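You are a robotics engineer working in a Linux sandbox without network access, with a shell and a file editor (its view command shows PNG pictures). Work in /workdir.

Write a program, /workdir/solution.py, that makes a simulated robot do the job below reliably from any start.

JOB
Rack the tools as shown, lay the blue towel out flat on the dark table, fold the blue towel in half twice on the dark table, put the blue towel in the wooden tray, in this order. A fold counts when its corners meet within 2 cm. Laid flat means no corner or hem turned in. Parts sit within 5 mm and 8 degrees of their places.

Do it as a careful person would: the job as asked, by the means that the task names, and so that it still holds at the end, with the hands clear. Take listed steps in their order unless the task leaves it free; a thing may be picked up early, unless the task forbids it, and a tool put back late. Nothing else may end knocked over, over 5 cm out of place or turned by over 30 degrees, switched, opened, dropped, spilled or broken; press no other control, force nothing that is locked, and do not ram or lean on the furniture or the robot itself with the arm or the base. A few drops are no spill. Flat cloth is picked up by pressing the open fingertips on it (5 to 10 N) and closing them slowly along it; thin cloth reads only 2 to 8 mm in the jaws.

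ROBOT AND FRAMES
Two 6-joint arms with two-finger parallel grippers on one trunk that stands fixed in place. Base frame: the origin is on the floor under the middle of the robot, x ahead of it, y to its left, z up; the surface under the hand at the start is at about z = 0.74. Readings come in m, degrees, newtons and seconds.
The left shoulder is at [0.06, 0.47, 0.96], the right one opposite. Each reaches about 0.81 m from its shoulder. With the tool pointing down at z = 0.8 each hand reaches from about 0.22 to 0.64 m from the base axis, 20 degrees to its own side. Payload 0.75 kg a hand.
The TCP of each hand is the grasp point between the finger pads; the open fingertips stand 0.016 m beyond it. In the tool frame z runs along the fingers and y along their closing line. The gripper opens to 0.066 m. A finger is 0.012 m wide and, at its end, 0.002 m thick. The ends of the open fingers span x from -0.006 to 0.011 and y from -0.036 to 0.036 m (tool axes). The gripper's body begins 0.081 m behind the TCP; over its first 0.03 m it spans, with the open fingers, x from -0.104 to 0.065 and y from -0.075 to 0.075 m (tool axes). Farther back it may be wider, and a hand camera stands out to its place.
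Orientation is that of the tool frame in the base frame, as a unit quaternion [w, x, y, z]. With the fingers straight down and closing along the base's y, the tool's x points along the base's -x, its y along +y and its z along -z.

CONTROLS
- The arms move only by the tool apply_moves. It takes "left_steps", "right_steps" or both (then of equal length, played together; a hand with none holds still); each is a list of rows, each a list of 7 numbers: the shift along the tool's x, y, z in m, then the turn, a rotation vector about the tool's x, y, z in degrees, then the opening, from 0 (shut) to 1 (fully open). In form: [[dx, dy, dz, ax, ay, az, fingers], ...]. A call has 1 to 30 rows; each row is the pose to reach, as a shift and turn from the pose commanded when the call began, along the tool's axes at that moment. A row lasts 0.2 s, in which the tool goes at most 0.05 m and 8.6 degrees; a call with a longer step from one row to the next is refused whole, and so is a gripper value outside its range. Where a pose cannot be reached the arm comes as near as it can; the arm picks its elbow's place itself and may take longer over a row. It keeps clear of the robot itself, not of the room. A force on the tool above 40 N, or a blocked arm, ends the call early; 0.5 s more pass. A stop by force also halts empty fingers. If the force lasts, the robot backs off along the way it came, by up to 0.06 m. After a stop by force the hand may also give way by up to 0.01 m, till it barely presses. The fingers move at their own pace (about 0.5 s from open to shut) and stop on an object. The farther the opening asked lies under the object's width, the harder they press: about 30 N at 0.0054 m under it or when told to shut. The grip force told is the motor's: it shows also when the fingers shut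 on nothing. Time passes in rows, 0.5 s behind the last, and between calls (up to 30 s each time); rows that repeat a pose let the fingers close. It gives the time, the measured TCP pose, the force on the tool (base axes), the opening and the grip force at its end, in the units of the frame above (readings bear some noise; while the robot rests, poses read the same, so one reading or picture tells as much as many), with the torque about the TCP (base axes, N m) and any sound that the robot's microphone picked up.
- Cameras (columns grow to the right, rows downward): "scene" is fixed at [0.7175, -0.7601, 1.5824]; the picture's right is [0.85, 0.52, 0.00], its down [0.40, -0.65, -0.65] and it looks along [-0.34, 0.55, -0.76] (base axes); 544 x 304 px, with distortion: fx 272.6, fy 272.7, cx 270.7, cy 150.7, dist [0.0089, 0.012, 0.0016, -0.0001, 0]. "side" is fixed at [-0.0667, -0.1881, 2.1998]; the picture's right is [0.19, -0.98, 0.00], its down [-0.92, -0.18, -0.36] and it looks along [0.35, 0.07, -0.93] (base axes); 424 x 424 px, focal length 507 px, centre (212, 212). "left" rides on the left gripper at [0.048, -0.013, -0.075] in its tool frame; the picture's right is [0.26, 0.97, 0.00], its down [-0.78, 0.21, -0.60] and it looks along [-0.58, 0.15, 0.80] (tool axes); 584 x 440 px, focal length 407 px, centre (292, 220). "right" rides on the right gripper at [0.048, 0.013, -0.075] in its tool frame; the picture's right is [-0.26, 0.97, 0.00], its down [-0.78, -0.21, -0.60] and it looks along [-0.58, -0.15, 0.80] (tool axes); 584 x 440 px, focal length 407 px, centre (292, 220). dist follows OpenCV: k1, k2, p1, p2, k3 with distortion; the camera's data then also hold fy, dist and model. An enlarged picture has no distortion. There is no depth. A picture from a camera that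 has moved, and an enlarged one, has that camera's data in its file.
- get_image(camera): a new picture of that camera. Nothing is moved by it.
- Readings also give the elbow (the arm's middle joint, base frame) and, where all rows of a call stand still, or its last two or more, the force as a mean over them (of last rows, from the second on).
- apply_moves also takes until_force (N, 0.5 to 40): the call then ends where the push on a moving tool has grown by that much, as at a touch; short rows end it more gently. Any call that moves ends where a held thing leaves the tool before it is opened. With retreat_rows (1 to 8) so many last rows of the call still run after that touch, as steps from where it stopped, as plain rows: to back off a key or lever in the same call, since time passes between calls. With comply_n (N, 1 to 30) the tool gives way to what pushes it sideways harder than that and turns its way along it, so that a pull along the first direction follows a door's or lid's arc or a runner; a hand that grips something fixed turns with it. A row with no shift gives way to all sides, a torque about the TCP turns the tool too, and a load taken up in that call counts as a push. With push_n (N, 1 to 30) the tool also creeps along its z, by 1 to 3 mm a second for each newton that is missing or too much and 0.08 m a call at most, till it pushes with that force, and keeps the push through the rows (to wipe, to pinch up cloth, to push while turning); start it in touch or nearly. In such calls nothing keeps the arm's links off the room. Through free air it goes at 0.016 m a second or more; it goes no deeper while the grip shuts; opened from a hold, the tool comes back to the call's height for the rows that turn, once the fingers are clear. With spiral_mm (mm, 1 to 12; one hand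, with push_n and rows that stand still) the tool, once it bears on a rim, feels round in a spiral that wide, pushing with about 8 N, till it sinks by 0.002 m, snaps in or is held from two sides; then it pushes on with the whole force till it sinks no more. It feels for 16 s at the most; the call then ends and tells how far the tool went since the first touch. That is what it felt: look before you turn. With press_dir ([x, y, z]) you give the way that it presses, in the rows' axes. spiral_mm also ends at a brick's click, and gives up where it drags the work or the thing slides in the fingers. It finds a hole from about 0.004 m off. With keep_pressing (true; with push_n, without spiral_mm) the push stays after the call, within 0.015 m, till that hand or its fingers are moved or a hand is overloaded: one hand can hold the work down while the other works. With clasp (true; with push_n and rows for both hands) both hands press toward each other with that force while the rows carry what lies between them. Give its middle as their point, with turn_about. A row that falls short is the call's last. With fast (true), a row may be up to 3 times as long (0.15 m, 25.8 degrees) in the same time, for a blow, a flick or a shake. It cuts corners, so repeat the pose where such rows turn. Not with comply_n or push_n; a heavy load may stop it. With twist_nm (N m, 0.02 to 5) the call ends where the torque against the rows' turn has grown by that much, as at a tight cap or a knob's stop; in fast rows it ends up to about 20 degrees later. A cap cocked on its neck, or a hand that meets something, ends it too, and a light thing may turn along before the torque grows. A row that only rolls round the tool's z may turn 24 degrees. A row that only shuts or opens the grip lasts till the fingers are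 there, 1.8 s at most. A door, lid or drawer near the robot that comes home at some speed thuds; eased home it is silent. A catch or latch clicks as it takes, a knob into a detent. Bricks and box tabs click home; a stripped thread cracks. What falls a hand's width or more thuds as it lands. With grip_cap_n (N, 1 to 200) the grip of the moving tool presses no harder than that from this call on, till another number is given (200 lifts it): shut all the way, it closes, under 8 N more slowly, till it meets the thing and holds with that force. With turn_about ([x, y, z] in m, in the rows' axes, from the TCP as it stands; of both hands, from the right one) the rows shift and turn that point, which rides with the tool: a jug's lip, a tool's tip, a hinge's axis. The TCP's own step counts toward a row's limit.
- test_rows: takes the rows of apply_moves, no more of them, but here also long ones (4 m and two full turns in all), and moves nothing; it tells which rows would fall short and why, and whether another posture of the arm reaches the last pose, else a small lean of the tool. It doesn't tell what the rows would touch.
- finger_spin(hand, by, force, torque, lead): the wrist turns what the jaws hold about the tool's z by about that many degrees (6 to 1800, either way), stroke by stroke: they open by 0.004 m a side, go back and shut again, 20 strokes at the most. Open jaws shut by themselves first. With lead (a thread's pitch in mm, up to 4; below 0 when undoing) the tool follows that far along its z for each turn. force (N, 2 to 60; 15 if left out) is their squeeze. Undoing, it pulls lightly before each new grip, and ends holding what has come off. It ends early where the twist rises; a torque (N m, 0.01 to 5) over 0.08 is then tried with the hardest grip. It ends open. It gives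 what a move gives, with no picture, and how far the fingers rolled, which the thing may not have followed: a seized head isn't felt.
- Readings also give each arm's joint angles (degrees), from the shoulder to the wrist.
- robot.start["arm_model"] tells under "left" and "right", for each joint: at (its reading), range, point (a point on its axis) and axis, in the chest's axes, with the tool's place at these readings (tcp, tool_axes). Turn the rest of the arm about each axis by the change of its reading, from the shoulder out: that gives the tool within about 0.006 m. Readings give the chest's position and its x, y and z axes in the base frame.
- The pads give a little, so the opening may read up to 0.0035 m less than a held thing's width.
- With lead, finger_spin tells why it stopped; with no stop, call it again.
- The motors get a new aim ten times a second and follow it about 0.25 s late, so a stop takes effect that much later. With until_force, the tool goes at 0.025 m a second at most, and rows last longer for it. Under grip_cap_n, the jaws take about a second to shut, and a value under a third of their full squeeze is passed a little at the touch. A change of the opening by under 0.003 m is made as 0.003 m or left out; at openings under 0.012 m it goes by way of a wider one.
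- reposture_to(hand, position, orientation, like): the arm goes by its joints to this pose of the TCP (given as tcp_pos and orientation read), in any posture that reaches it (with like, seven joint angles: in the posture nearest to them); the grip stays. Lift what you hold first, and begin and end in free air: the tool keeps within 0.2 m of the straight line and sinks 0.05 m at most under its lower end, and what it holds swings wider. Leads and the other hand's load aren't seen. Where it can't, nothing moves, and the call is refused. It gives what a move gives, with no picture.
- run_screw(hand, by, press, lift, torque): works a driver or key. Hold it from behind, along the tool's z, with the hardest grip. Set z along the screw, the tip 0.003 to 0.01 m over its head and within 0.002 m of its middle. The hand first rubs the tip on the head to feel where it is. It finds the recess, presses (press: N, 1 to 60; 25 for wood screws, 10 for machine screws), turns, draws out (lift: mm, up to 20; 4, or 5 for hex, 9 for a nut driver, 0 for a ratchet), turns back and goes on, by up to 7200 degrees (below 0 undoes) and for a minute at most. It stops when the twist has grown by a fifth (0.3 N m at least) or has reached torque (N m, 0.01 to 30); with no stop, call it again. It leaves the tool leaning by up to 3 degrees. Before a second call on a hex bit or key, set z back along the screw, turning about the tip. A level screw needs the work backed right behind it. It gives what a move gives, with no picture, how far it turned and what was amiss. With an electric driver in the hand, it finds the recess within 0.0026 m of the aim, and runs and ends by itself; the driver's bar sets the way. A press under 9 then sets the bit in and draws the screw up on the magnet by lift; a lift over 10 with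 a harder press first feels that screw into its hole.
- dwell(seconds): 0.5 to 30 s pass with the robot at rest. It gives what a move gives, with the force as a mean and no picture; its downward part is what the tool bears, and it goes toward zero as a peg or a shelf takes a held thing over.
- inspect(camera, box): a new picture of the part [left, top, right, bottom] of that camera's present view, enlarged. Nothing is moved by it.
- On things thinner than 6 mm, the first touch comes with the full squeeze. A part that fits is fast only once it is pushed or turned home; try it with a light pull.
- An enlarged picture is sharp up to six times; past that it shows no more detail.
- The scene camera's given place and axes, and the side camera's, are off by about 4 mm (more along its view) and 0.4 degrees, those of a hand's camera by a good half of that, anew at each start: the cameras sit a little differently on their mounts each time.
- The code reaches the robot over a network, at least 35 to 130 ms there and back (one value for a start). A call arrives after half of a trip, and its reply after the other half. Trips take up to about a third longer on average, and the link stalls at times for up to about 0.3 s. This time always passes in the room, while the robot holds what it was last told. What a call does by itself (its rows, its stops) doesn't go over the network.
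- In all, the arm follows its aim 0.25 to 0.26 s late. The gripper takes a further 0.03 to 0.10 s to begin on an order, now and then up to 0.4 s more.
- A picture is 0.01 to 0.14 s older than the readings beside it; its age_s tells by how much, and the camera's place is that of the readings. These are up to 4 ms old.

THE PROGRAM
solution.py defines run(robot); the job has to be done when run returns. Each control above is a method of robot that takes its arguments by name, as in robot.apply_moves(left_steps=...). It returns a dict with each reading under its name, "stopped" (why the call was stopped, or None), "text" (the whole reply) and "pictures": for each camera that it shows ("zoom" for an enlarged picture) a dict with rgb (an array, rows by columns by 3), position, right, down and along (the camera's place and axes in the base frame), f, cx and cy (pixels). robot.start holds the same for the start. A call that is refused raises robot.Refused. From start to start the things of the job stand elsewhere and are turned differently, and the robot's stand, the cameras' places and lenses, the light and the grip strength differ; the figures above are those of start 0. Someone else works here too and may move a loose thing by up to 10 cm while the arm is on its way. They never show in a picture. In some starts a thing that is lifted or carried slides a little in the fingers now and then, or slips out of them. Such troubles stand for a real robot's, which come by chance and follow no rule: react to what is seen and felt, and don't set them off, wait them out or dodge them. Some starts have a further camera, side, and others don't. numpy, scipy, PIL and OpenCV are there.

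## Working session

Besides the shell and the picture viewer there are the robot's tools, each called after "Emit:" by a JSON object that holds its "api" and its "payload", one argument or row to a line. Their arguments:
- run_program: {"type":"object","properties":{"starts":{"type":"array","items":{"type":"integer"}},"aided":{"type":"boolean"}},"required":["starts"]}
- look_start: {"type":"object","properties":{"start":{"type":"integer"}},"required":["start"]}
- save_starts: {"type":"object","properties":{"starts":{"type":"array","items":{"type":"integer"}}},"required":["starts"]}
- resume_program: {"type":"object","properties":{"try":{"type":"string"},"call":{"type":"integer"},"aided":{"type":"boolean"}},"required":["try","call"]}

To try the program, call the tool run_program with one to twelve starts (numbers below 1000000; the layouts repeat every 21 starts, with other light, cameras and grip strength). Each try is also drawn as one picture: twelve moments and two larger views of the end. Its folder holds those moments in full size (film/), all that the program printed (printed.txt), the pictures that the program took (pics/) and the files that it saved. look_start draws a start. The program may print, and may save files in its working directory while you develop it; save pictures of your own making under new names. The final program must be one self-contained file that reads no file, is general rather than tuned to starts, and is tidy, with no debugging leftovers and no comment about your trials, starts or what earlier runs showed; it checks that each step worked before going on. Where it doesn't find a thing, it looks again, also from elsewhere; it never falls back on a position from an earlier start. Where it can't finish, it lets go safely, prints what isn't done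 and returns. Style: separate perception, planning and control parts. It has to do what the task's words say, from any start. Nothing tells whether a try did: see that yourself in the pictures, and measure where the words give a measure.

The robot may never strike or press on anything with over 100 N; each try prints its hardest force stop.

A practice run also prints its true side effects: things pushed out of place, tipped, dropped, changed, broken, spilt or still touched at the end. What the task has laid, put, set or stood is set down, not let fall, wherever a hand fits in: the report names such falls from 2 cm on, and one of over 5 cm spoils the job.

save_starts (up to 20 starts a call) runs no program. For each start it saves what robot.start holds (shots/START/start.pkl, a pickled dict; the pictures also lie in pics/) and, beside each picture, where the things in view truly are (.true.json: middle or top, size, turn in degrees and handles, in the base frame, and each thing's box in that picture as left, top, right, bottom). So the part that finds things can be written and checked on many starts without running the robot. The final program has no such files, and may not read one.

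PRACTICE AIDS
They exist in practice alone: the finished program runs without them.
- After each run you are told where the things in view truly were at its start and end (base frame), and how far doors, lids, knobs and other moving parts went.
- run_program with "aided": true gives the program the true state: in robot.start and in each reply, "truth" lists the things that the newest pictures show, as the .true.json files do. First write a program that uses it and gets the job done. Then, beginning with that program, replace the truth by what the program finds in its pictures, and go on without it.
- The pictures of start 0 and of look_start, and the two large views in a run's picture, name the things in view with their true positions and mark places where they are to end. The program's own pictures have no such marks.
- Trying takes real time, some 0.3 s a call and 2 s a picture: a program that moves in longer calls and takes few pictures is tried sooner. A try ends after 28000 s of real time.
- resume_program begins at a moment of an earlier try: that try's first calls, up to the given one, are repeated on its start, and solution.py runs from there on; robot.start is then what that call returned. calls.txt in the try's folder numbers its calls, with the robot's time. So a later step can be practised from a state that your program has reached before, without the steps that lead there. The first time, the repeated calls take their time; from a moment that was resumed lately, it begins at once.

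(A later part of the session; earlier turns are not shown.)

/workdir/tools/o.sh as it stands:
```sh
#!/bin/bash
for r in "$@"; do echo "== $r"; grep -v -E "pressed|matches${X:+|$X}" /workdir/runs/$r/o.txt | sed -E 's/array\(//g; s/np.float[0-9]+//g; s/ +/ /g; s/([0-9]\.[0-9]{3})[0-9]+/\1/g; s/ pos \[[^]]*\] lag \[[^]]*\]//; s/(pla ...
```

Emit:
{"api": "run_program", "payload": {
  "starts": [5,26,14,35,4,25,47,56],
  "aided": true
}}

```text
start 5: the program ran to its end; ended at 301 s after 145 calls; force stops 0; side effects: bar towel is still touched; picture: runs/016_start5/film.png
truly, at the start (base frame, m): tool stand middle [0.597, 0.318, 0.766], turned -91.0 degrees; small shaker middle [0.485, 0.576, 0.789], turned 4.0 degrees; copper jigger middle [0.478, 0.213, 0.776], turned 84.0 degrees; walnut muddler middle [0.361, 0.4, 0.816], turned -65.0 degrees; short bar spoon middle [0.304, 0.413, 0.757], turned -87.0 degrees; strainer top middle [0.469, 0.411, 0.764], turned 60.0 degrees; shaker cap middle [0.407, 0.491, 0.751], turned 174.0 degrees; blue towel middle [0.644, -0.284, 0.76], its own corners [[0.679, -0.314, 0.741], [0.74, -0.245, 0.741], [0.662, -0.233, 0.786], [0.547, -0.405, 0.742]], 23% lying open; dark table top [0.63, 0.0, 0.74], turned -90.0 degrees; wooden tray top [0.386, -0.382, 0.746], turned -87.0 degrees; spoon rest middle [0.304, 0.418, 0.748], turned -87.0 degrees
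truly, at the end (base frame, m): tool stand middle [0.597, 0.318, 0.766], turned -91.0 degrees; small shaker middle [0.485, 0.576, 0.789], turned 4.0 degrees; copper jigger middle [0.478, 0.213, 0.776], turned 84.0 degrees; walnut muddler middle [0.361, 0.4, 0.816], turned -65.0 degrees; short bar spoon middle [0.304, 0.413, 0.757], turned -87.0 degrees; strainer top middle [0.469, 0.411, 0.764], turned 60.0 degrees; shaker cap middle [0.407, 0.491, 0.751], turned 174.0 degrees; blue towel middle [0.52, -0.121, 0.753], its own corners [[0.519, -0.138, 0.749], [0.657, -0.218, 0.755], [0.449, -0.049, 0.752], [0.321, -0.096, 0.741]], 36% lying open; dark table top [0.63, 0.0, 0.74], turned -90.0 degrees; wooden tray top [0.386, -0.382, 0.746], turned -87.0 degrees; wooden tray middle [0.386, -0.382, 0.755], turned -87.0 degrees; spoon rest middle [0.304, 0.418, 0.748], turned -87.0 degrees
wall 1033 cpu 5

start 26: the program ran to its end; ended at 190 s after 113 calls; force stops 0; side effects: bar towel is still touched; picture: runs/016_start26/film.png
truly, at the start (base frame, m): tool stand middle [0.597, 0.318, 0.766], turned -91.0 degrees; small shaker middle [0.485, 0.576, 0.789], turned 4.0 degrees; copper jigger middle [0.478, 0.213, 0.776], turned 84.0 degrees; walnut muddler middle [0.361, 0.4, 0.816], turned -65.0 degrees; short bar spoon middle [0.304, 0.413, 0.757], turned -87.0 degrees; strainer top middle [0.469, 0.411, 0.764], turned 60.0 degrees; shaker cap middle [0.407, 0.491, 0.751], turned 174.0 degrees; blue towel middle [0.644, -0.284, 0.76], its own corners [[0.679, -0.314, 0.741], [0.74, -0.245, 0.741], [0.662, -0.233, 0.786], [0.547, -0.405, 0.742]], 23% lying open; dark table top [0.63, 0.0, 0.74], turned -90.0 degrees; wooden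 tray top [0.386, -0.382, 0.746], turned -87.0 degrees; wooden tray middle [0.386, -0.382, 0.755], turned -87.0 degrees; spoon rest middle [0.304, 0.418, 0.748], turned -87.0 degrees
truly, at the end (base frame, m): tool stand middle [0.597, 0.318, 0.766], turned -91.0 degrees; small shaker middle [0.485, 0.576, 0.789], turned 4.0 degrees; copper jigger middle [0.478, 0.213, 0.776], turned 84.0 degrees; walnut muddler middle [0.361, 0.4, 0.816], turned -65.0 degrees; short bar spoon middle [0.304, 0.413, 0.757], turned -87.0 degrees; strainer top middle [0.469, 0.411, 0.764], turned 60.0 degrees; shaker cap middle [0.407, 0.491, 0.751], turned 174.0 degrees; blue towel middle [0.349, -0.112, 0.883], its own corners [[0.275, -0.146, 0.762], [0.443, -0.012, 0.741], [0.313, -0.13, 0.869], [0.329, -0.124, 1.024]], 28% lying open; dark table top [0.63, 0.0, 0.74], turned -90.0 degrees; wooden tray top [0.386, -0.382, 0.746], turned -87.0 degrees; wooden tray middle [0.386, -0.382, 0.755], turned -87.0 degrees
~~~~~~~~~~~~~~~~^^^^^^^^^^^^^^^^^^^^^^^^^
  File "solution.py", line 772, in route
    raise Trouble("the %s arm finds no free way" % self.arm.hand)
<run_path>.Trouble: the left arm finds no free way

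wall 567 cpu 6

start 14: the program ran to its end; ended at 98 s after 57 calls; force stops 0; side effects: none; picture: runs/016_start14/film.png
truly, at the start (base frame, m): tool stand middle [0.61, 0.401, 0.766], turned 94.0 degrees; small shaker middle [0.394, 0.551, 0.789], turned 128.0 degrees; copper jigger middle [0.36, 0.415, 0.776], turned -30.0 degrees; walnut muddler middle [0.629, 0.554, 0.816], turned -174.0 degrees; short bar spoon middle [0.285, 0.378, 0.757], turned -90.0 degrees; strainer top middle [0.457, 0.412, 0.764], turned -64.0 degrees; shaker cap middle [0.456, 0.268, 0.751], turned 134.0 degrees; blue towel middle [0.626, -0.235, 0.76], its own corners [[0.631, -0.317, 0.744], [0.729, -0.297, 0.741], [0.647, -0.231, 0.798], [0.505, -0.257, 0.741]], 23% lying open; dark table top [0.63, 0.1, 0.74], turned -90.0 degrees; wooden tray top [0.372, -0.237, 0.746], turned -88.0 degrees; wooden tray middle [0.372, -0.237, 0.755], turned -88.0 degrees; spoon rest middle [0.285, 0.382, 0.748], turned -90.0 degrees
truly, at the end (base frame, m): tool stand middle [0.61, 0.401, 0.766], turned 94.0 degrees; small shaker middle [0.394, 0.551, 0.789], turned 128.0 degrees; copper jigger middle [0.36, 0.415, 0.776], turned -30.0 degrees; walnut muddler middle [0.629, 0.554, 0.816], turned -174.0 degrees; short bar spoon middle [0.285, 0.378, 0.757], turned -90.0 degrees; strainer top middle [0.457, 0.412, 0.764], turned -64.0 degrees; shaker cap middle [0.456, 0.268, 0.751], turned 134.0 degrees; blue towel middle [0.493, -0.06, 0.747], its own corners [[0.298, 0.023, 0.741], [0.405, -0.02, 0.741], [0.622, -0.088, 0.752], [0.587, -0.031, 0.741]], 45% lying open; dark table top [0.63, 0.1, 0.74], turned -90.0 degrees; wooden tray top [0.372,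 -0.237, 0.746], turned -88.0 degrees; spoon rest middle [0.285, 0.382, 0.748], turned -90.0 degrees
~~~~~~~~~~~~~~~^^^^^^^^^^^^^^^^^^^^^^^^^
  File "solution.py", line 772, in route
    raise Trouble("the %s arm finds no free way" % self.arm.hand)
<run_path>.Trouble: the right arm finds no free way

wall 249 cpu 3

start 35: the program ran to its end; ended at 300 s after 167 calls; force stops 0; side effects: bar towel is still touched; picture: runs/016_start35/film.png
truly, at the start (base frame, m): tool stand middle [0.61, 0.401, 0.766], turned 94.0 degrees; small shaker middle [0.394, 0.551, 0.789], turned 128.0 degrees; copper jigger middle [0.361, 0.415, 0.776], turned -30.0 degrees; walnut muddler middle [0.629, 0.554, 0.816], turned -174.0 degrees; short bar spoon middle [0.285, 0.377, 0.757], turned -90.0 degrees; strainer top middle [0.457, 0.412, 0.764], turned -64.0 degrees; shaker cap middle [0.456, 0.268, 0.751], turned 134.0 degrees; blue towel middle [0.626, -0.236, 0.76], its own corners [[0.63, -0.317, 0.744], [0.729, -0.297, 0.741], [0.647, -0.232, 0.798], [0.505, -0.258, 0.741]], 23% lying open; dark table top [0.63, 0.1, 0.74], turned -90.0 degrees; wooden tray top [0.372, -0.237, 0.746], turned -88.0 degrees; wooden tray middle [0.372, -0.237, 0.755], turned -88.0 degrees; spoon rest middle [0.285, 0.382, 0.748], turned -90.0 degrees
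truly, at the end (base frame, m): tool stand middle [0.61, 0.401, 0.766], turned 94.0 degrees; small shaker middle [0.394, 0.551, 0.789], turned 128.0 degrees; copper jigger middle [0.361, 0.415, 0.776], turned -30.0 degrees; walnut muddler middle [0.629, 0.554, 0.816], turned -174.0 degrees; short bar spoon middle [0.285, 0.377, 0.757], turned -90.0 degrees; strainer top middle [0.457, 0.412, 0.764], turned -64.0 degrees; shaker cap middle [0.457, 0.268, 0.751], turned 137.0 degrees; blue towel middle [0.27, 0.186, 0.999], its own corners [[0.263, 0.161, 0.838], [0.285, 0.212, 0.804], [0.22, 0.144, 1.041], [0.276, 0.186, 1.149]], 17% lying open; dark table top [0.63, 0.1, 0.74], turned -90.0 degrees; wooden tray top [0.372, -0.237, 0.746], turned -88.0 degrees; spoon rest middle [0.285, 0.382, 0.748], turned -90.0 degrees
wall 1001 cpu 8

start 4: the program ran to its end; ended at 301 s after 160 calls; force stops 0; side effects: bar towel is still touched; picture: runs/016_start4/film.png
truly, at the start (base frame, m): tool stand middle [0.583, 0.441, 0.766], turned 70.0 degrees; small shaker middle [0.453, 0.499, 0.789], turned -90.0 degrees; copper jigger middle [0.37, 0.49, 0.776], turned -103.0 degrees; walnut muddler middle [0.312, 0.558, 0.816], turned -27.0 degrees; short bar spoon middle [0.292, 0.31, 0.757], turned -90.0 degrees; strainer top middle [0.447, 0.381, 0.764], turned 92.0 degrees; shaker cap middle [0.551, 0.163, 0.751], turned 43.0 degrees; blue towel middle [0.629, -0.228, 0.762], its own corners [[0.642, -0.298, 0.748], [0.732, -0.254, 0.741], [0.711, -0.175, 0.741], [0.541, -0.28, 0.741]], 20% lying open; dark table top [0.63, 0.05, 0.74], turned -90.0 degrees; wooden tray top [0.367, -0.27, 0.746], turned -90.0 degrees; spoon rest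 middle [0.292, 0.315, 0.748], turned -90.0 degrees; wooden tray middle [0.367, -0.27, 0.755], turned -90.0 degrees
truly, at the end (base frame, m): tool stand middle [0.583, 0.441, 0.766], turned 70.0 degrees; small shaker middle [0.453, 0.499, 0.789], turned -90.0 degrees; copper jigger middle [0.37, 0.49, 0.776], turned -103.0 degrees; walnut muddler middle [0.312, 0.558, 0.816], turned -27.0 degrees; short bar spoon middle [0.292, 0.31, 0.757], turned -90.0 degrees; strainer top middle [0.447, 0.381, 0.764], turned 92.0 degrees; shaker cap middle [0.551, 0.163, 0.751], turned 42.0 degrees; blue towel middle [0.521, -0.094, 0.749], its own corners [[0.658, -0.188, 0.764], [0.498, -0.16, 0.743], [0.344, -0.027, 0.741], [0.39, -0.078, 0.741]], 35% lying open; dark table top [0.63, 0.05, 0.74], turned -90.0 degrees; wooden tray top [0.367, -0.27, 0.746], turned -90.0 degrees; wooden tray middle [0.367, -0.27, 0.755], turned -90.0 degrees; spoon rest middle [0.292, 0.315, 0.748], turned -90.0 degrees
wall 1000 cpu 6

start 25: the program ran to its end; ended at 304 s after 160 calls; force stops 0; side effects: bar towel is still touched; picture: runs/016_start25/film.png
truly, at the start (base frame, m): tool stand middle [0.583, 0.441, 0.766], turned 70.0 degrees; small shaker middle [0.453, 0.499, 0.789], turned -90.0 degrees; copper jigger middle [0.37, 0.49, 0.776], turned -103.0 degrees; walnut muddler middle [0.312, 0.558, 0.816], turned -27.0 degrees; short bar spoon middle [0.292, 0.31, 0.757], turned -90.0 degrees; strainer top middle [0.447, 0.381, 0.764], turned 92.0 degrees; shaker cap middle [0.551, 0.163, 0.751], turned 43.0 degrees; blue towel middle [0.629, -0.228, 0.762], its own corners [[0.642, -0.298, 0.748], [0.732, -0.254, 0.741], [0.711, -0.175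, 0.741], [0.541, -0.28, 0.741]], 20% lying open; dark table top [0.63, 0.05, 0.74], turned -90.0 degrees; wooden tray top [0.367, -0.27, 0.746], turned -90.0 degrees; spoon rest middle [0.292, 0.315, 0.748], turned -90.0 degrees; wooden tray middle [0.367, -0.27, 0.755], turned -90.0 degrees
truly, at the end (base frame, m): tool stand middle [0.583, 0.441, 0.766], turned 70.0 degrees; small shaker middle [0.453, 0.499, 0.789], turned -90.0 degrees; copper jigger middle [0.37, 0.49, 0.776], turned -103.0 degrees; walnut muddler middle [0.312, 0.558, 0.816], turned -27.0 degrees; short bar spoon middle [0.292, 0.31, 0.757], turned -90.0 degrees; strainer top middle [0.447, 0.381, 0.764], turned 92.0 degrees; shaker cap middle [0.551, 0.163, 0.751], turned 43.0 degrees; blue towel middle [0.209, 0.111, 0.941], its own corners [[0.262, 0.301, 0.854], [0.234, 0.248, 1.031], [0.219, -0.043, 1.028], [0.195, -0.054, 0.811]], 22% lying open; dark table top [0.63, 0.05, 0.74], turned -90.0 degrees; wooden tray top [0.367, -0.27, 0.746], turned -90.0 degrees; spoon rest middle [0.292, 0.315, 0.748], turned -90.0 degrees; wooden tray middle [0.367, -0.27, 0.755], turned -90.0 degrees
wall 888 cpu 13

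start 47: the program ran to its end; ended at 294 s after 154 calls; force stops 0; side effects: bar towel is still touched; picture: runs/016_start47/film.png
truly, at the start (base frame, m): tool stand middle [0.597, 0.318, 0.766], turned -91.0 degrees; small shaker middle [0.485, 0.576, 0.789], turned 4.0 degrees; copper jigger middle [0.478, 0.213, 0.776], turned 84.0 degrees; walnut muddler middle [0.361, 0.4, 0.816], turned -65.0 degrees; short bar spoon middle [0.304, 0.413, 0.757], turned -87.0 degrees; strainer top middle [0.469, 0.411, 0.764], turned 60.0 degrees; shaker cap middle [0.407, 0.491, 0.751], turned 174.0 degrees; blue towel middle [0.644, -0.284, 0.76], its own corners [[0.679, -0.314, 0.741], [0.74, -0.245, 0.741], [0.662, -0.233, 0.786], [0.547, -0.405, 0.742]], 23% lying open; dark table top [0.63, 0.0, 0.74], turned -90.0 degrees; wooden tray top [0.386, -0.382, 0.746], turned -87.0 degrees; wooden tray middle [0.386, -0.382, 0.755], turned -87.0 degrees; spoon rest middle [0.304, 0.418, 0.748], turned -87.0 degrees
truly, at the end (base frame, m): tool stand middle [0.597, 0.318, 0.766], turned -91.0 degrees; small shaker middle [0.485, 0.576, 0.789], turned 4.0 degrees; copper jigger middle [0.478, 0.213, 0.776], turned 84.0 degrees; walnut muddler middle [0.361, 0.4, 0.816], turned -65.0 degrees; short bar spoon middle [0.304, 0.413, 0.757], turned -87.0 degrees; strainer top middle [0.469, 0.411, 0.764], turned 60.0 degrees; shaker cap middle [0.407, 0.491, 0.751], turned 174.0 degrees; blue towel middle [0.39, -0.168, 0.856], its own corners [[0.281, -0.198, 0.741], [0.465, -0.029, 0.745], [0.415, -0.255, 0.811], [0.382, -0.207, 1.036]], 29% lying open; dark table top [0.63, 0.0, 0.74], turned -90.0 degrees; wooden tray top [0.386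, -0.382, 0.746], turned -87.0 degrees; wooden tray middle [0.386, -0.382, 0.755], turned -87.0 degrees
~~~~~~~~~~~~~~~~^^^^^^^^^^^^^^^^^^^^^^^^^
  File "solution.py", line 772, in route
    raise Trouble("the %s arm finds no free way" % self.arm.hand)
<run_path>.Trouble: the left arm finds no free way

wall 988 cpu 13

start 56: the program ran to its end; ended at 304 s after 160 calls; force stops 0; side effects: bar towel is still touched; picture: runs/016_start56/film.png
truly, at the start (base frame, m): tool stand middle [0.61, 0.401, 0.766], turned 94.0 degrees; small shaker middle [0.394, 0.551, 0.789], turned 128.0 degrees; copper jigger middle [0.361, 0.415, 0.776], turned -30.0 degrees; walnut muddler middle [0.629, 0.554, 0.816], turned -174.0 degrees; short bar spoon middle [0.285, 0.377, 0.757], turned -90.0 degrees; strainer top middle [0.457, 0.412, 0.764], turned -64.0 degrees; shaker cap middle [0.456, 0.268, 0.751], turned 134.0 degrees; blue towel middle [0.626, -0.236, 0.76], its own corners [[0.63, -0.317, 0.744], [0.729, -0.297, 0.741], [0.647, -0.232, 0.798], [0.505, -0.258, 0.741]], 23% lying open; dark table top [0.63, 0.1, 0.74], turned -90.0 degrees; wooden tray top [0.372, -0.237, 0.746], turned -88.0 degrees; spoon rest middle [0.285, 0.382, 0.748], turned -90.0 degrees; wooden tray middle [0.372, -0.237, 0.755], turned -88.0 degrees
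truly, at the end (base frame, m): tool stand middle [0.61, 0.401, 0.766], turned 94.0 degrees; small shaker middle [0.394, 0.551, 0.789], turned 128.0 degrees; copper jigger middle [0.361, 0.415, 0.776], turned -30.0 degrees; walnut muddler middle [0.629, 0.554, 0.816], turned -174.0 degrees; short bar spoon middle [0.285, 0.377, 0.757], turned -90.0 degrees; strainer top middle [0.457, 0.412, 0.764], turned -64.0 degrees; shaker cap middle [0.456, 0.268, 0.751], turned 134.0 degrees; blue towel middle [0.36, 0.031, 0.971], its own corners [[0.371, -0.018, 0.855], [0.354, 0.084, 0.78], [0.394, 0.045, 0.942], [0.377, 0.02, 1.16]], 15% lying open; dark table top [0.63, 0.1, 0.74], turned -90.0 degrees; spoon rest middle [0.285, 0.382, 0.748], turned -90.0 degrees
wall 1066 cpu 12
```

```bash
cd /workdir && X="pinched|hang |lane" W=200 tools/o.sh 016_start5 016_start26 016_start14 016_start35
```

```text
== 016_start5
[0 0s] spot [.445 -.03 ] [1. 0.]
[4 7s] MAP area .262 misfit .120 [.273 .139] [679 -314 741] [740 -245 741] [662 -233 786] [547 -405 742] open .23
[21 43s] tip [.325, .024], [.963 , -.269], [.486, -.873], 1.457 .399 [305 -124 741] [323 25 741] [622 -123 741] [644 -229 741] open .5
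[42 88s] tip [.347, -.036], [.720, -.693], [.965 , -.262], 1.799 .346 [451 -113 743] [651 -226 763] [494 -6 741] [345 -37 741] open .29
[63 138s] tip [.37 , -.004], [.697, -.716], [.963, .267], 1.967 .346 [357 -108 761] [382 7 765] [509 -108 741] [644 -255 759] open .4
[84 186s] tip [.458 , .038], [.493, -.869], [.994 , -.109], 2.087 .320 [518 -129 741] [648 -237 756] [409 -59 756] [468 28 741] open .34
[96 211s] hung [625 -143 831] [617 -193 996] [622 57 782] [614 111 988] open .33 [[.623, .109, 1.001], [.624, -.172, 1.007]]
[101 219s] laid [519 -147 741] [337 -199 755] [536 53 741] [345 116 742] open .5 [[.360, .110, .744], [.351, -.175, .746]]
[106 228s] wing [[.541, -.144], [-.926, .375], [-.324, .945], .488] [.586 -.115] [519 -147 741] [327 -202 756] [536 54 741] [344 116 742] open .52
[128 262s] MAP area .571 misfit .074 [.351 .228] [526 -141 741] [328 -207 755] [531 56 741] [342 112 743] open .52
[128 262s] hems []
[145 301s] time cap
== 016_start26
[0 0s] spot [.445 -.03 ] [1. 0.]
[4 7s] MAP area .260 misfit .121 [.273 .138] [679 -314 741] [740 -245 741] [662 -233 786] [547 -405 742] open .23
[21 41s] tip [.323, .019], [.589, -.808 ], [.968, -.248], .966 .397 [365 -29 746] [386 0 745] [546 3 768] [638 -220 748] open .5
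[32 60s] hung [610 103 834] [654 112 1006] [625 -102 777] [627 -200 998] open .32 [[.622, .143, 1.003], [.624, -.201, .996]]
[37 68s] laid [474 94 741] [405 199 745] [565 -130 741] [355 -203 750] open .67 [[.356, .141, .747], [.352, -.202, .749]]
[42 74s] wing [[.586, -.127], [-.930, .366], [-.389, .920], .375] [.469 -.157 ] [474 94 741] [405 199 745] [566 -129 741] [352 -222 741] open .67
[53 93s] hung [151 168 883] [244 125 964] [215 -185 1040] [201 -188 839] open .24 [[.222, .113, 1.035], [.223, -.173, 1.038 ]]
[58 102s] laid [368 179 743] [485 96 741] [526 -183 751] [313 -189 741] open .73 [[.539, .114, .749], [.535, -.176, .75 ]]
[74 127s] MAP area .830 misfit .047 [.381 .250] [370 179 743] [483 95 742] [539 -189 763] [315 -189 741] open .74
[74 127s] hems [Hemends=[[.338, .025], [.561, -.827], [-.187, -.982], 2.0, [.302, -.188], [.862 , .506], [.206, .978], .850], length=.217]
[99 170s] MAP area .802 misfit .051 [.392 .241] [360 171 743] [482 96 742] [526 -191 764] [308 -168 741] open .72
[99 170s] hems [Hemends=[[.365, .168], [.546, -.837], [-.245, -.969], .289, [.314 , -.169], [.467, .884], [-.288 , .957], 2.0], length=.347]
[108 184s] ! {'stopped': 'stopped in row 4 left hand: the held thing left the tool; the commanded pose is now the measured one', 'stopped in row 4 left hand': 'the held thing left the tool; the comman
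[110 186s] hung [282 -141 761] [442 -7 741] [311 -132 868] [329 -125 1022] open .28 [[.392, .126, 1.044], [.337 , -.127, 1.045]]
[110 186s] LOST
[112 190s] Traceback most recent call last:
 File "solution.py", line 1456, in run
 try: mainSPY
 ~~~~^^^^^
 File "solution.py", line 1508, in main
 m=W.spread;centre,way=plan_spotb.planners,b.room
 File "solution.py", line 1385, in spread
 self.drop_allcentre
 ~~~~~~~~~~~~~^^^^^^^^
 File "solution.py", line 1366, in drop_all
 self.body.travel{OTHER[hand]: self.parkingOTHER[hand]}
 ~~~~~~~~~~~~~~~~^^^^^^^^^^^^^^^^^^^^^^^^^^^^^^^^^^^^^^^^^^
 File "solution.py", line 1018, in travel
 return all[self.follow{hand: self.planners[hand].routegoals[hand], gap, **how}, speed, hold, grips for hand in order]
 ~~~~~~~~~~~~~~~~~~~~~~~~~^^^^^^^^^^^^^^^^^^^^^^^^^
 File "solution.py", line 772, in route
 raise Trouble"the %s arm finds no free way" % self.arm.hand
<run_path>.Trouble: the left arm finds no free way

== 016_start14
[0 0s] spot [.425 .08 ] [1. 0.]
[4 7s] MAP area .252 misfit .136 [.224 .153] [631 -317 744] [729 -297 741] [647 -231 798] [505 -257 741] open .23
[23 45s] tip [.284, .016], [.968, -.247], [.514, -.857], .248 .380 [289 20 741] [404 -17 741] [604 -114 765] [586 -31 741] open .44
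[43 76s] MAP area .474 misfit .082 [.400 .177] [296 20 741] [404 -17 741] [620 -88 752] [586 -31 741] open .44
[52 89s] ! {'stopped': 'stopped in row 4 right hand: the held thing left the tool; the commanded pose is now the measured one', 'stopped in row 4 right hand': 'the held thing left the tool; the comman
[56 97s] Traceback most recent call last:
 File "solution.py", line 1456, in run
 try: mainSPY
 ~~~~^^^^^
 File "solution.py", line 1508, in main
 m=W.spread;centre,way=plan_spotb.planners,b.room
 File "solution.py", line 1377, in spread
 towel = self.map_towel
 File "solution.py", line 1124, in map_towel
 self.body.travel{OTHER[hand]: self.parkingOTHER[hand]}
 ~~~~~~~~~~~~~~~~^^^^^^^^^^^^^^^^^^^^^^^^^^^^^^^^^^^^^^^^^^
 File "solution.py", line 1018, in travel
 return all[self.follow{hand: self.planners[hand].routegoals[hand], gap, **how}, speed, hold, grips for hand in order]
 ~~~~~~~~~~~~~~~~~~~~~~~~~^^^^^^^^^^^^^^^^^^^^^^^^^
 File "solution.py", line 772, in route
 raise Trouble"the %s arm finds no free way" % self.arm.hand
<run_path>.Trouble: the right arm finds no free way

== 016_start35
[0 0s] spot [.425 .08 ] [1. 0.]
[4 7s] MAP area .250 misfit .136 [.223 .153 ] [630 -317 744] [729 -297 741] [647 -232 798] [505 -258 741] open .23
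[23 43s] tip [.291, .005], [.999, .010], [.746, -.665], .332 .369 [296 9 741] [456 5 741] [594 -117 764] [585 -30 741] open .39
[34 63s] hung [234 259 1025] [236 167 813] [212 -47 1011] [196 -56 879] open .19 [[.219, .248, 1.025], [.219, -.092, 1.021 ]]
[39 71s] laid [529 261 749] [317 185 744] [498 -43 741] [365 -44 741] open .5 [[.514, .248, .75 ], [.513, -.088 , .748]]
[44 78s] wing [[.358, -.043], [.919, .393], [.325, .945], .440] [.421 -.057] [529 261 748] [317 185 744] [497 -43 741] [364 -42 741] open .53
[55 96s] hung [625 238 1021] [665 247 796] [639 -118 798] [620 -63 1005] open .22 [[.612, .222, 1.021 ], [.613, -.064, 1.017]]
[60 104s] laid [341 241 748] [582 254 741] [571 -120 741] [327 -74 741] open .93 [[.329, .227, .749], [.329, -.066, .748]]
[75 130s] MAP area 1.065 misfit .019 [.377 .279] [340 260 746] [582 254 741] [571 -119 741] [298 -99 741] open .97
[75 130s] hems [Hemends=[[.565, -.121], [-.676, .736], [.073 , .997], .268, [.577, .250], [-.688, -.725], [.083, -.996], .381], length=.373, Hemends=[[.319, .250], [.735, -.677], [-.009, -1. ], 1.170,
[87 150s] hung [179 275 828] [235 228 1027] [227 -81 1020] [175 -83 818] open .21 [[.223, .222, 1.041], [.222, -.063, 1.032 ]]
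[92 159s] laid [282 272 741] [529 238 741] [523 -85 741] [282 -104 741] open .93 [[.515, .226, .747], [.515 , -.068, .748]]
[111 194s] MAP area 1.062 misfit .023 [.375 .283] [292 273 741] [557 260 744] [548 -101 743] [283 -103 741] open .97
[111 194s] hems [Hemends=[[.539, -.024 ], [-.631, .775], [.104, .994], 2.0, [.550, .258], [-.663, -.748], [.066, -.997], .451], length=.283, Hemends=[[.272, .107], [.701, -.712], [-.001, -1. ], 2.0, [
[122 210s] hung [471 312 836] [543 236 1034] [687 173 759] [435 70 741] open .33 [[.527, .229 , 1.047], [.531, .019, 1.036]]
[122 210s] LOST
[135 230s] MAP area .255 misfit .163 [.196 .166] [414 192 743] [492 199 766] [577 228 742] [434 73 741] open .24
[153 271s] tip [.446, .003], [.877, -.479], [.893, .449], 2.104 .228 [555 -13 756] [565 -89 741] [483 -76 758] [469 4 741] open .24
[167 300s] time cap
```

```bash
cd /workdir && X="pinched|hang |lane" W=200 tools/o.sh 016_start4 016_start25 016_start47 016_start56
```

```text
== 016_start4
[0 0s] spot [.44 .08] [.996 -.087]
[4 7s] MAP area .216 misfit .133 [.226 .141] [642 -298 748] [732 -254 741] [711 -175 741] [541 -280 741] open .2
[23 44s] tip [.440, .082], [.754, -.656], [.083, -.996], 1.084 .356 [383 -26 743] [430 83 741] [522 -90 743] [652 -192 741] open .45
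[34 65s] hung [178 188 826] [206 272 1004] [195 91 962] [216 -55 1013] open .26 [[.222, .257, 1.023], [.218, -.062, 1.027]]
[39 74s] laid [352 198 741] [527 254 741] [458 72 743] [511 -73 741] open .46 [[.540, .228 , .748], [.513, -.083, .749]]
[44 81s] wing [] [.353 -.031] [352 200 742] [528 254 741] [454 76 743] [518 -72 741] open .48
[46 85s] wing [] [.353 -.031] [353 200 742] [528 254 741] [454 76 743] [518 -72 741] open .48
[54 100s] MAP area .449 misfit .091 [.357 .206] [354 200 742] [523 261 741] [455 76 743] [518 -72 741] open .48
[71 134s] tip [.494 , -.166], [.988, .153], [.981, -.192], 3.773 .166 [368 -38 743] [452 85 741] [521 -95 743] [623 -190 741] open .45
[92 182s] tip [.419 , .037], [.509, -.860], [.865, -.500], 1.734 .340 [411 41 748] [551 -70 741] [609 -239 758] [632 -105 741] open .31
[113 230s] tip [.41 , -.076], [.998, -.047], [.968, -.249], 4.999 .276 [662 -194 741] [498 -160 743] [328 -30 741] [384 -87 741] open .35
[134 265s] MAP area .389 misfit .108 [.418 .151] [661 -187 761] [501 -162 743] [335 -30 741] [391 -83 741] open .35
[151 289s] MAP area .388 misfit .107 [.422 .152] [659 -189 763] [498 -160 743] [333 -34 741] [390 -81 741] open .36
[160 301s] time cap
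== 016_start25
[21 22s] spot [.44 .08] [.996 -.087]
[25 36s] MAP area .212 misfit .135 [.224 .141 ] [642 -298 748] [732 -254 741] [711 -175 741] [541 -280 741] open .2
[42 69s] tip [.429, .022], [.767, -.641], [-.332, -.943 ], 3.302 .319 [408 -36 742] [416 30 761] [506 -161 741] [652 -206 743] open .38
[63 114s] tip [.416 , -.016], [.693, -.720], [.998, -.057], 1.684 .303 [620 -19 749] [670 -224 763] [503 -44 741] [414 -15 751] open .4
[86 169s] tip [.481, .054], [.574, -.818], [.975, -.218], .635 .311 [514 -44 746] [479 55 743] [525 -99 758] [655 -140 750] open .33
[98 196s] hung [515 82 812] [610 206 1000] [596 -44 787] [606 -128 969] open .34 [[.630, .195, 1. ], [.607 , -.070, 1.002]]
[103 204s] laid [259 88 741] [343 231 755] [588 -24 741] [400 -99 741] open .59 [[.363, .219, .749], [.338 , -.049, .747]]
[108 213s] wing [[.588, -.024], [-.927, .373], [-.440, .897], .458, [.507, -.058], [.473, -.880], [.912, .408], 12.454] [.567 -.026] [259 87 741] [343 231 756] [587 -25 741] [397 -100 741] open .6
[128 244s] MAP area .704 misfit .079 [.360 .240] [258 83 741] [347 245 742] [590 -17 741] [399 -105 741] open .64
[128 244s] hems [Hemends=[[.593 , -.019], [-.980, .197], [-.474, .880], .614, [.384, .230], [.253, -.967], [.864, -.503], 2.0], length=.329]
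[149 281s] MAP area .726 misfit .074 [.353 .242] [258 81 741] [356 245 741] [600 -7 741] [402 -108 741] open .66
[149 281s] hems [Hemends=[[.604 , -.007], [-.992, .121], [-.615, .788], .438, [.353 , .238], [.523, -.852], [.969, -.247], 2.0], length=.363]
[160 304s] time cap
== 016_start47
[21 22s] spot [.445 -.03 ] [1. 0.]
[25 37s] MAP area .261 misfit .121 [.272 .138] [679 -314 741] [740 -245 741] [662 -233 786] [547 -405 742] open .23
[42 73s] tip [.340, .039], [.928, -.371], [.289, -.957], 2.688 .400 [304 -135 741] [333 36 741] [555 -260 741] [648 -231 742] open .57
[63 118s] tip [.426, .016 ], [.325, -.945], [.888, -.458], 1.738 .321 [603 -138 793] [607 -175 741] [400 -22 741] [413 5 741] open .33
[84 167s] tip [.419, .036], [.562, -.827 ], [.986, -.161], .311 .339 [437 -67 741] [416 38 747] [480 -218 741] [645 -211 768] open .45
[96 194s] hung [607 76 795] [611 141 997] [605 -126 838] [635 -189 965] open .34 [[.620, .120, 1.006], [.624, -.179, 1.002]]
[101 201s] laid [506 79 741] [344 149 749] [514 -138 741] [362 -203 748] open .51 [[.356, .128, .747], [.352, -.183, .749 ]]
[106 215s] wing [[.538 , -.141], [-.849, .528], [-.122, .992], .915] [.572 -.107 ] [506 79 741] [343 149 750] [516 -137 741] [354 -209 741] open .52
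[117 233s] hung [256 137 836] [221 137 1034] [231 -203 1005] [231 -217 859] open .24 [[.220, .115, 1.037], [.221, -.173, 1.04 ]]
[122 242s] laid [291 142 741] [538 144 747] [529 -197 750] [331 -233 741] open .9 [[.536, .121, .750], [.535 , -.174, .748]]
[140 273s] MAP area 1.024 misfit .024 [.375 .279] [301 119 741] [574 146 745] [591 -208 741] [362 -252 741] open .93
[140 273s] hems [Hemends=[[.596, -.162 ], [-.791, .611], [-.130, .991], 2.0, [.578, .145], [-.728, -.684], [-.055, -.998], .483], length=.309, Hemends=[[.305, .118], [.774, -.632], [.108, -.994], .244
[149 288s] ! {'stopped': 'stopped in row 4 left hand: the held thing left the tool; the commanded pose is now the measured one', 'stopped in row 4 left hand': 'the held thing left the tool; the comman
[151 290s] hung [248 -187 749] [465 -29 745] [416 -245 809] [382 -207 1035] open .3 [[.341, .079, 1.049], [.390, -.205, 1.047]]
[151 290s] LOST
[153 294s] ! {'left hand out of reach, approached as far as the arm can': 'row 7 row 7: joint 5 at its end 1 is at the shoulder; short by .008 m and .0 degrees'}
[153 294s] Traceback most recent call last:
 File "solution.py", line 1456, in run
 try: mainSPY
 ~~~~^^^^^
 File "solution.py", line 1508, in main
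 m=W.spread;centre,way=plan_spotb.planners,b.room
 File "solution.py", line 1385, in spread
 self.drop_allcentre
 ~~~~~~~~~~~~~^^^^^^^^
 File "solution.py", line 1366, in drop_all
 self.body.travel{OTHER[hand]: self.parkingOTHER[hand]}
 ~~~~~~~~~~~~~~~~^^^^^^^^^^^^^^^^^^^^^^^^^^^^^^^^^^^^^^^^^^
 File "solution.py", line 1018, in travel
 return all[self.follow{hand: self.planners[hand].routegoals[hand], gap, **how}, speed, hold, grips for hand in order]
 ~~~~~~~~~~~~~~~~~~~~~~~~~^^^^^^^^^^^^^^^^^^^^^^^^^
 File "solution.py", line 772, in route
 raise Trouble"the %s arm finds no free way" % self.arm.hand
<run_path>.Trouble: the left arm finds no free way

== 016_start56
[21 21s] spot [.425 .08 ] [1. 0.]
[25 36s] MAP area .253 misfit .136 [.223 .153] [630 -317 744] [729 -297 741] [647 -232 798] [505 -258 741] open .23
[43 76s] tip [.372, .074], [.758, -.651], [.997, .076], .377 .333 [447 26 741] [379 75 741] [551 -27 741] [630 -148 744] open .4
[55 102s] hung [598 175 776] [610 235 995] [668 12 799] [607 -66 991] open .31 [[.603, .225, 1.005], [.606, -.068, .996]]
[60 110s] laid [507 177 741] [338 240 741] [550 -22 741] [336 -66 747] open .47 [[.335 , .228, .749], [.337, -.065, .749 ]]
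[65 119s] wing [[.545, -.023], [-.904, .426], [-.348, .937], .264] [.555 -.003] [507 177 741] [338 239 741] [550 -22 741] [336 -78 742] open .47
[73 132s] ! {'stopped': 'stopped in row 4 right hand: the held thing left the tool; the commanded pose is now the measured one', 'stopped in row 4 right hand': 'the held thing left the tool; the comma
[75 134s] hung [312 347 847] [339 235 1037] [481 240 741] [366 21 741] open .3 [[.337, .225, 1.047], [.518, -.003 , 1.040]]
[75 134s] LOST
[88 156s] MAP area .301 misfit .106 [.253 .173] [449 246 750] [514 181 768] [492 250 741] [372 27 741] open .28
[106 199s] tip [.411, .085], [.683 , -.730], [.999, -.027], .449 .311 [436 -35 741] [416 89 741] [511 -7 741] [633 -135 769] open .41
[118 226s] hung [603 148 789] [610 225 997] [622 18 783] [611 -64 1016] open .27 [[.602, .215, 1.006], [.606, -.058, 1.002 ]]
[123 234s] laid [509 152 741] [335 233 741] [536 -22 741] [349 -60 760] open .45 [[.331 , .221, .749], [.335, -.059, .747]]
[128 248s] wing [[.533, -.024], [-.907, .419], [-.347, .937], .480] [.555 -.006] [509 152 741] [335 231 741] [536 -22 741] [296 -83 741] open .46
[136 260s] ! {'stopped': 'stopped in row 4 right hand: the held thing left the tool; the commanded pose is now the measured one', 'stopped in row 4 right hand': 'the held thing left the tool; the comm
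[138 263s] hung [371 293 840] [334 231 1038] [473 254 747] [358 13 744] open .3 [[.330, .221, 1.047], [.509, -.008, 1.041 ]]
[138 263s] LOST
[151 285s] MAP area .297 misfit .101 [.269 .159 ] [449 215 741] [450 213 783] [512 264 741] [396 27 741] open .28
[160 304s] time cap
```

```bash
cd /workdir && for s in 5 26 14 35 4 25 47 56; do echo "== $s"; grep -E "pinched|pressed|LOST|stopped" runs/016_start$s/o.txt | sed -E 's/ +/ /g; s/pos \[[^]]*\] //' | awk '/pressed/{printf "%s | ", $0; next}{print}' | sed -E 's/pressed \[([^]]*)\]/P[\1]/g; s/0\.0([0-9]{3})/\1/g' | cut -c1-250 | sed -E 's/lag \[[^]]*\] //g' | cut -c1-200; done
```

```text
== 5
[11 19s] P[006 006 001] right F [-2. -0.3 9. ] w 0.04 0.1 | [12 21s] pinched right F [-6.8 -2.6 9.5] w 025 16.2
[31 58s] P[ 012 014 -004] right F [-1.6 -3. 7.9] w 398 0.1 | [32 60s] pinched right F [-5.7 -6.2 9.7] w 023 9.2
[52 106s] P[ 007 023 -009] right F [-1.8 -2.1 7.5] w 0.04 0.1 | [53 109s] pinched right F [ 1. 4.7 10.5] w 023 9.5
[73 155s] P[-011 -003 -014] right F [-4. -6.2 8.3] w 0.04 0.0 | [74 158s] pinched right F [2. 8.1 9.8] w 023 33.2
[90 195s] P[ 024 -009 013] left F [-4.1 4.9 7.6] w 402 0.2 | [91 197s] pinched left F [-4.3 7.9 9. ] w 024 33.0
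[112 235s] P[-003 005 001] right F [-4.9 -4. 8.5] w 402 0.0 | [113 237s] pinched right F [ 7.4 2.6 10.1] w 0.0 3.5
[135 271s] P[-008 -004 008] right F [-2.8 -3. 9.4] w 398 0.1 | [136 273s] pinched right F [-4.7 -2.5 9.6] w 031 7.5
== 26
[11 19s] P[-001 006 006] right F [-4.6 -0.9 8.8] w 396 0.1 | [12 22s] pinched right F [-7. -2.4 9.5] w 025 6.6
[27 50s] P[ 023 -052 -0.001 ] left F [-2.5 4. 6.9] w 396 0.0 | [28 53s] pinched left F [-5.3 8.4 10.2] w 025 10.1
[48 83s] P[018 013 0.002 ] right F [-1.2 -1.3 8. ] w 0.04 0.2 | [49 85s] pinched right F [6.7 2.7 8.8] w 029 7.4
[81 136s] P[ 012 -012 004] left F [-5.4 18.7 7.1] w 0.04 0.0 | [81 136s] P[ 037 -062 -008] right F [ 1. -14.7 10.1] w 396 0.1 | [82 139s] pinched left F [-9.1 32.8 9.6] w 0.0 18.4
[82 139s] pinched right F [ -2.6 -27.1 10.8] w 029 6.3
[106 180s] P[-0. -009 -015] left F [-1. 1.5 9.9] w 0.04 1.0 | [106 180s] P[ 011 011 -006] right F [-1.3 -2.2 12.3] w 403 1.8 | [107 182s] pinched left F [-4.8 5.5 9.7] w 022 3.4
[107 182s] pinched right F [-3.2 -5.5 10.1] w 025 24.0
[108 184s] ! {'stopped': 'stopped in row 4 (left hand): the held thing left the tool; the commanded pose is now the measured one', 'stopped in row 4 (left hand)': 'the held thing left the tool; the co
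[110 186s] LOST
== 14
[11 19s] P[034 026 039] right F [-5.1 -1.4 8.7] w 397 0.0 | [12 21s] pinched right F [-5.1 -3.2 9.6] w 029 6.9
[29 54s] P[-006 006 -001] left F [-1.5 2.8 8.8] w 0.04 0.0 | [30 57s] pinched left F [-4.7 6.1 9.8] w 0.0 20.7
[50 85s] P[009 013 006] right F [-3. -6. 9.] w 0.04 0.1 | [51 87s] pinched right F [-4.8 -5.1 9.6] w 017 3.2
[52 89s] ! {'stopped': 'stopped in row 4 (right hand): the held thing left the tool; the commanded pose is now the measured one', 'stopped in row 4 (right hand)': 'the held thing left the tool; the co
== 35
[11 18s] P[035 0.003 041] right F [-4.8 -1.3 8.9] w 398 0.0 | [12 20s] pinched right F [-7.9 -4. 10.1] w 034 5.0
[29 52s] P[-005 -007 002] left F [-3. 5.4 8.8] w 398 0.1 | [30 54s] pinched left F [-5.1 5.1 9.4] w 022 4.6
[50 86s] P[-007 0.001 0.001 ] right F [-4.3 -5.4 8.5] w 395 0.1 | [51 89s] pinched right F [-5.8 -7.1 10. ] w 031 2.3
[82 140s] P[ 011 001 -006] left F [-4.3 2. 8.8] w 398 0.1 | [82 140s] P[003 012 017] right F [-5.6 -4.3 8. ] w 398 0.4 | [83 142s] pinched left F [ 7. -1.2 9.3] w 031 5.0
[83 142s] pinched right F [-1.6 -3.4 10. ] w 028 4.1
[118 204s] P[ 005 -006 -007] left F [-4. 1.8 9. ] w 398 0.0 | [118 204s] P[064 061 037] right F [-4.7 -5.1 6.4] w 0.04 0.1 | [119 206s] pinched left F [ 7.3 -0.8 10.4] w 028 3.8
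[119 206s] pinched right F [-2.9 -6.8 9.1] w 014 2.1
[122 210s] LOST
[142 243s] P[015 0.003 066] right F [-4.7 -6. 9.2] w 0.04 0.0 | [143 245s] pinched right F [-2.8 -1.8 9.1] w 025 19.9
[163 289s] P[013 028 027] right F [-4.5 -5. 8.3] w 0.04 0.2 | [164 292s] pinched right F [-5.7 -3.3 9.6] w 031 3.7
== 4
[11 18s] P[ 022 017 -009] right F [-1.7 -0.7 8.6] w 403 0.3 | [12 20s] pinched right F [-7. -4.5 9.1] w 0.004 8.0
[29 55s] P[ 0.001 -005 036] left F [-5.2 5. 9.2] w 397 0.1 | [30 57s] pinched left F [-7.2 7.8 10. ] w 025 7.8
[61 112s] P[009 014 012] right F [-5.6 -4.6 8.1] w 401 0.0 | [62 114s] pinched right F [-3.4 -5.3 9.4] w 034 10.8
[81 152s] P[018 018 004] right F [-3.2 -2.7 8.9] w 397 0.0 | [82 155s] pinched right F [-8.8 -4.7 9.4] w 042 8.6
[102 199s] P[-004 029 008] right F [-3.1 -4.2 8.5] w 397 0.7 | [103 201s] pinched right F [4. 8.1 9.1] w 027 6.5
[124 248s] P[-003 002 001] right F [-3.1 -3.6 8.6] w 401 0.3 | [125 251s] pinched right F [-7.5 -5.6 9.9] w 0.0 26.1
[141 273s] P[-012 -014 -007] right F [-3.9 -5.9 8.9] w 397 0.0 | [142 275s] pinched right F [-5.5 -4.7 9.9] w 0.0 1.2
[158 298s] P[ 0. 029 -006] right F [-3.9 -5.2 9. ] w 399 0.0 | [159 300s] pinched right F [-5.9 -4.6 10.1] w 006 0.1
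== 25
[32 47s] P[ 009 0.001 -022] right F [-2.6 -1.4 8.7] w 0.04 0.1 | [33 50s] pinched right F [-6.6 -4.8 9.1] w 039 7.3
[52 84s] P[ 021 019 -002] right F [-3.5 -3.7 7.5] w 395 0.1 | [53 86s] pinched right F [-3.3 -0.6 9.9] w 025 24.6
[73 136s] P[-003 004 001] right F [-3.6 -4.7 7.9] w 403 0.1 | [74 138s] pinched right F [-0.4 4.6 12. ] w 025 15.7
[92 179s] P[ 029 -045 057] left F [-4.2 5.5 8.4] w 398 0.1 | [93 182s] pinched left F [-4.5 8.3 10.3] w 025 11.2
[114 221s] P[044 022 006] right F [-6.1 -4.7 6.8] w 0.04 0.2 | [115 224s] pinched right F [7.3 2.8 8.7] w 006 3.5
[135 257s] P[-0.001 -0. 012] left F [-4. 2.7 9.8] w 403 0.3 | [135 257s] P[072 049 0.001 ] right F [-5.8 -4.1 7.5] w 395 0.0 | [136 259s] pinched left F [-3.6 4.8 9.9] w 028 6.0
[136 259s] pinched right F [ 3.4 -0.7 10.5] w 0.0 1.5
[156 293s] P[ 001 -009 011] left F [-1.3 0.8 10.3] w 398 0.2 | [156 293s] P[086 062 008] right F [-6.9 -4.7 5.8] w 398 0.4 | [157 295s] pinched left F [-3.9 4.6 9.4] w 036 4.5
[157 295s] pinched right F [ 1. -2. 11.] w 031 2.9
== 47
[32 48s] P[004 016 006] right F [-4.3 -0.6 9.6] w 0.04 0.6 | [33 51s] pinched right F [-7.2 -2.6 9.5] w 022 30.6
[52 88s] P[006 012 008] right F [-1.4 -2.3 7.7] w 0.04 0.1 | [53 90s] pinched right F [-5.3 -5.7 9.2] w 018 24.1
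[73 136s] P[015 011 013] right F [-3.9 -5. 8.7] w 0.04 0.2 | [74 138s] pinched right F [3.4 7.6 9.4] w 025 14.8
[90 176s] P[ 029 -036 007] left F [-1.2 0.7 7.8] w 403 1.0 | [91 179s] pinched left F [-5.9 9.2 9.7] w 083 4.3
[112 223s] P[015 014 005] right F [-5.8 -4.2 8. ] w 403 0.1 | [113 225s] pinched right F [ 7.6 2.8 10.1] w 025 5.1
[147 283s] P[ 001 -009 -015] left F [-0.8 2. 11.1] w 0.04 0.9 | [147 283s] P[007 003 021] right F [-1.8 -0.6 10.6] w 403 1.0 | [148 286s] pinched left F [-4.6 5.6 9.9] w 018 2.8
[148 286s] pinched right F [-2.9 -5.4 10.4] w 022 27.3
[149 288s] ! {'stopped': 'stopped in row 4 (left hand): the held thing left the tool; the commanded pose is now the measured one', 'stopped in row 4 (left hand)': 'the held thing left the tool; the co
[151 290s] LOST
== 56
[32 46s] P[ 004 0.002 -008] right F [-4. -1.7 8.8] w 395 0.0 | [33 48s] pinched right F [-6.8 -2.5 9.6] w 028 10.2
[49 86s] P[ 0. -002 -008] left F [-4. 5. 8.9] w 0.04 0.5 | [50 88s] pinched left F [-5.5 6.1 10.1] w 025 8.9
[71 127s] P[037 0.002 029] right F [-4.5 -4.2 7.9] w 0.04 0.2 | [72 130s] pinched right F [6.3 3.2 9. ] w 022 4.2
[73 132s] ! {'stopped': 'stopped in row 4 (right hand): the held thing left the tool; the commanded pose is now the measured one', 'stopped in row 4 (right hand)': 'the held thing left the tool; the c
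[75 134s] LOST
[95 169s] P[001 0.001 013] right F [-4. -5.9 8.2] w 395 0.0 | [96 172s] pinched right F [-6.1 -6.2 10.2] w 025 33.3
[112 209s] P[ 009 002 -006] left F [-4.3 4.6 8. ] w 398 0.6 | [113 212s] pinched left F [-6. 6.3 9.6] w 0.002 32.8
[134 256s] P[024 018 024] right F [-4. -3.5 8. ] w 398 0.2 | [135 258s] pinched right F [7.3 3.6 9. ] w 022 3.8
[136 260s] ! {'stopped': 'stopped in row 4 (right hand): the held thing left the tool; the commanded pose is now the measured one', 'stopped in row 4 (right hand)': 'the held thing left the tool; the 
[138 263s] LOST
[158 298s] P[008 015 026] right F [-2.7 -5.6 8.5] w 395 0.0 | [159 300s] pinched right F [-2.1 -6.5 10. ] w 031 9.8
```

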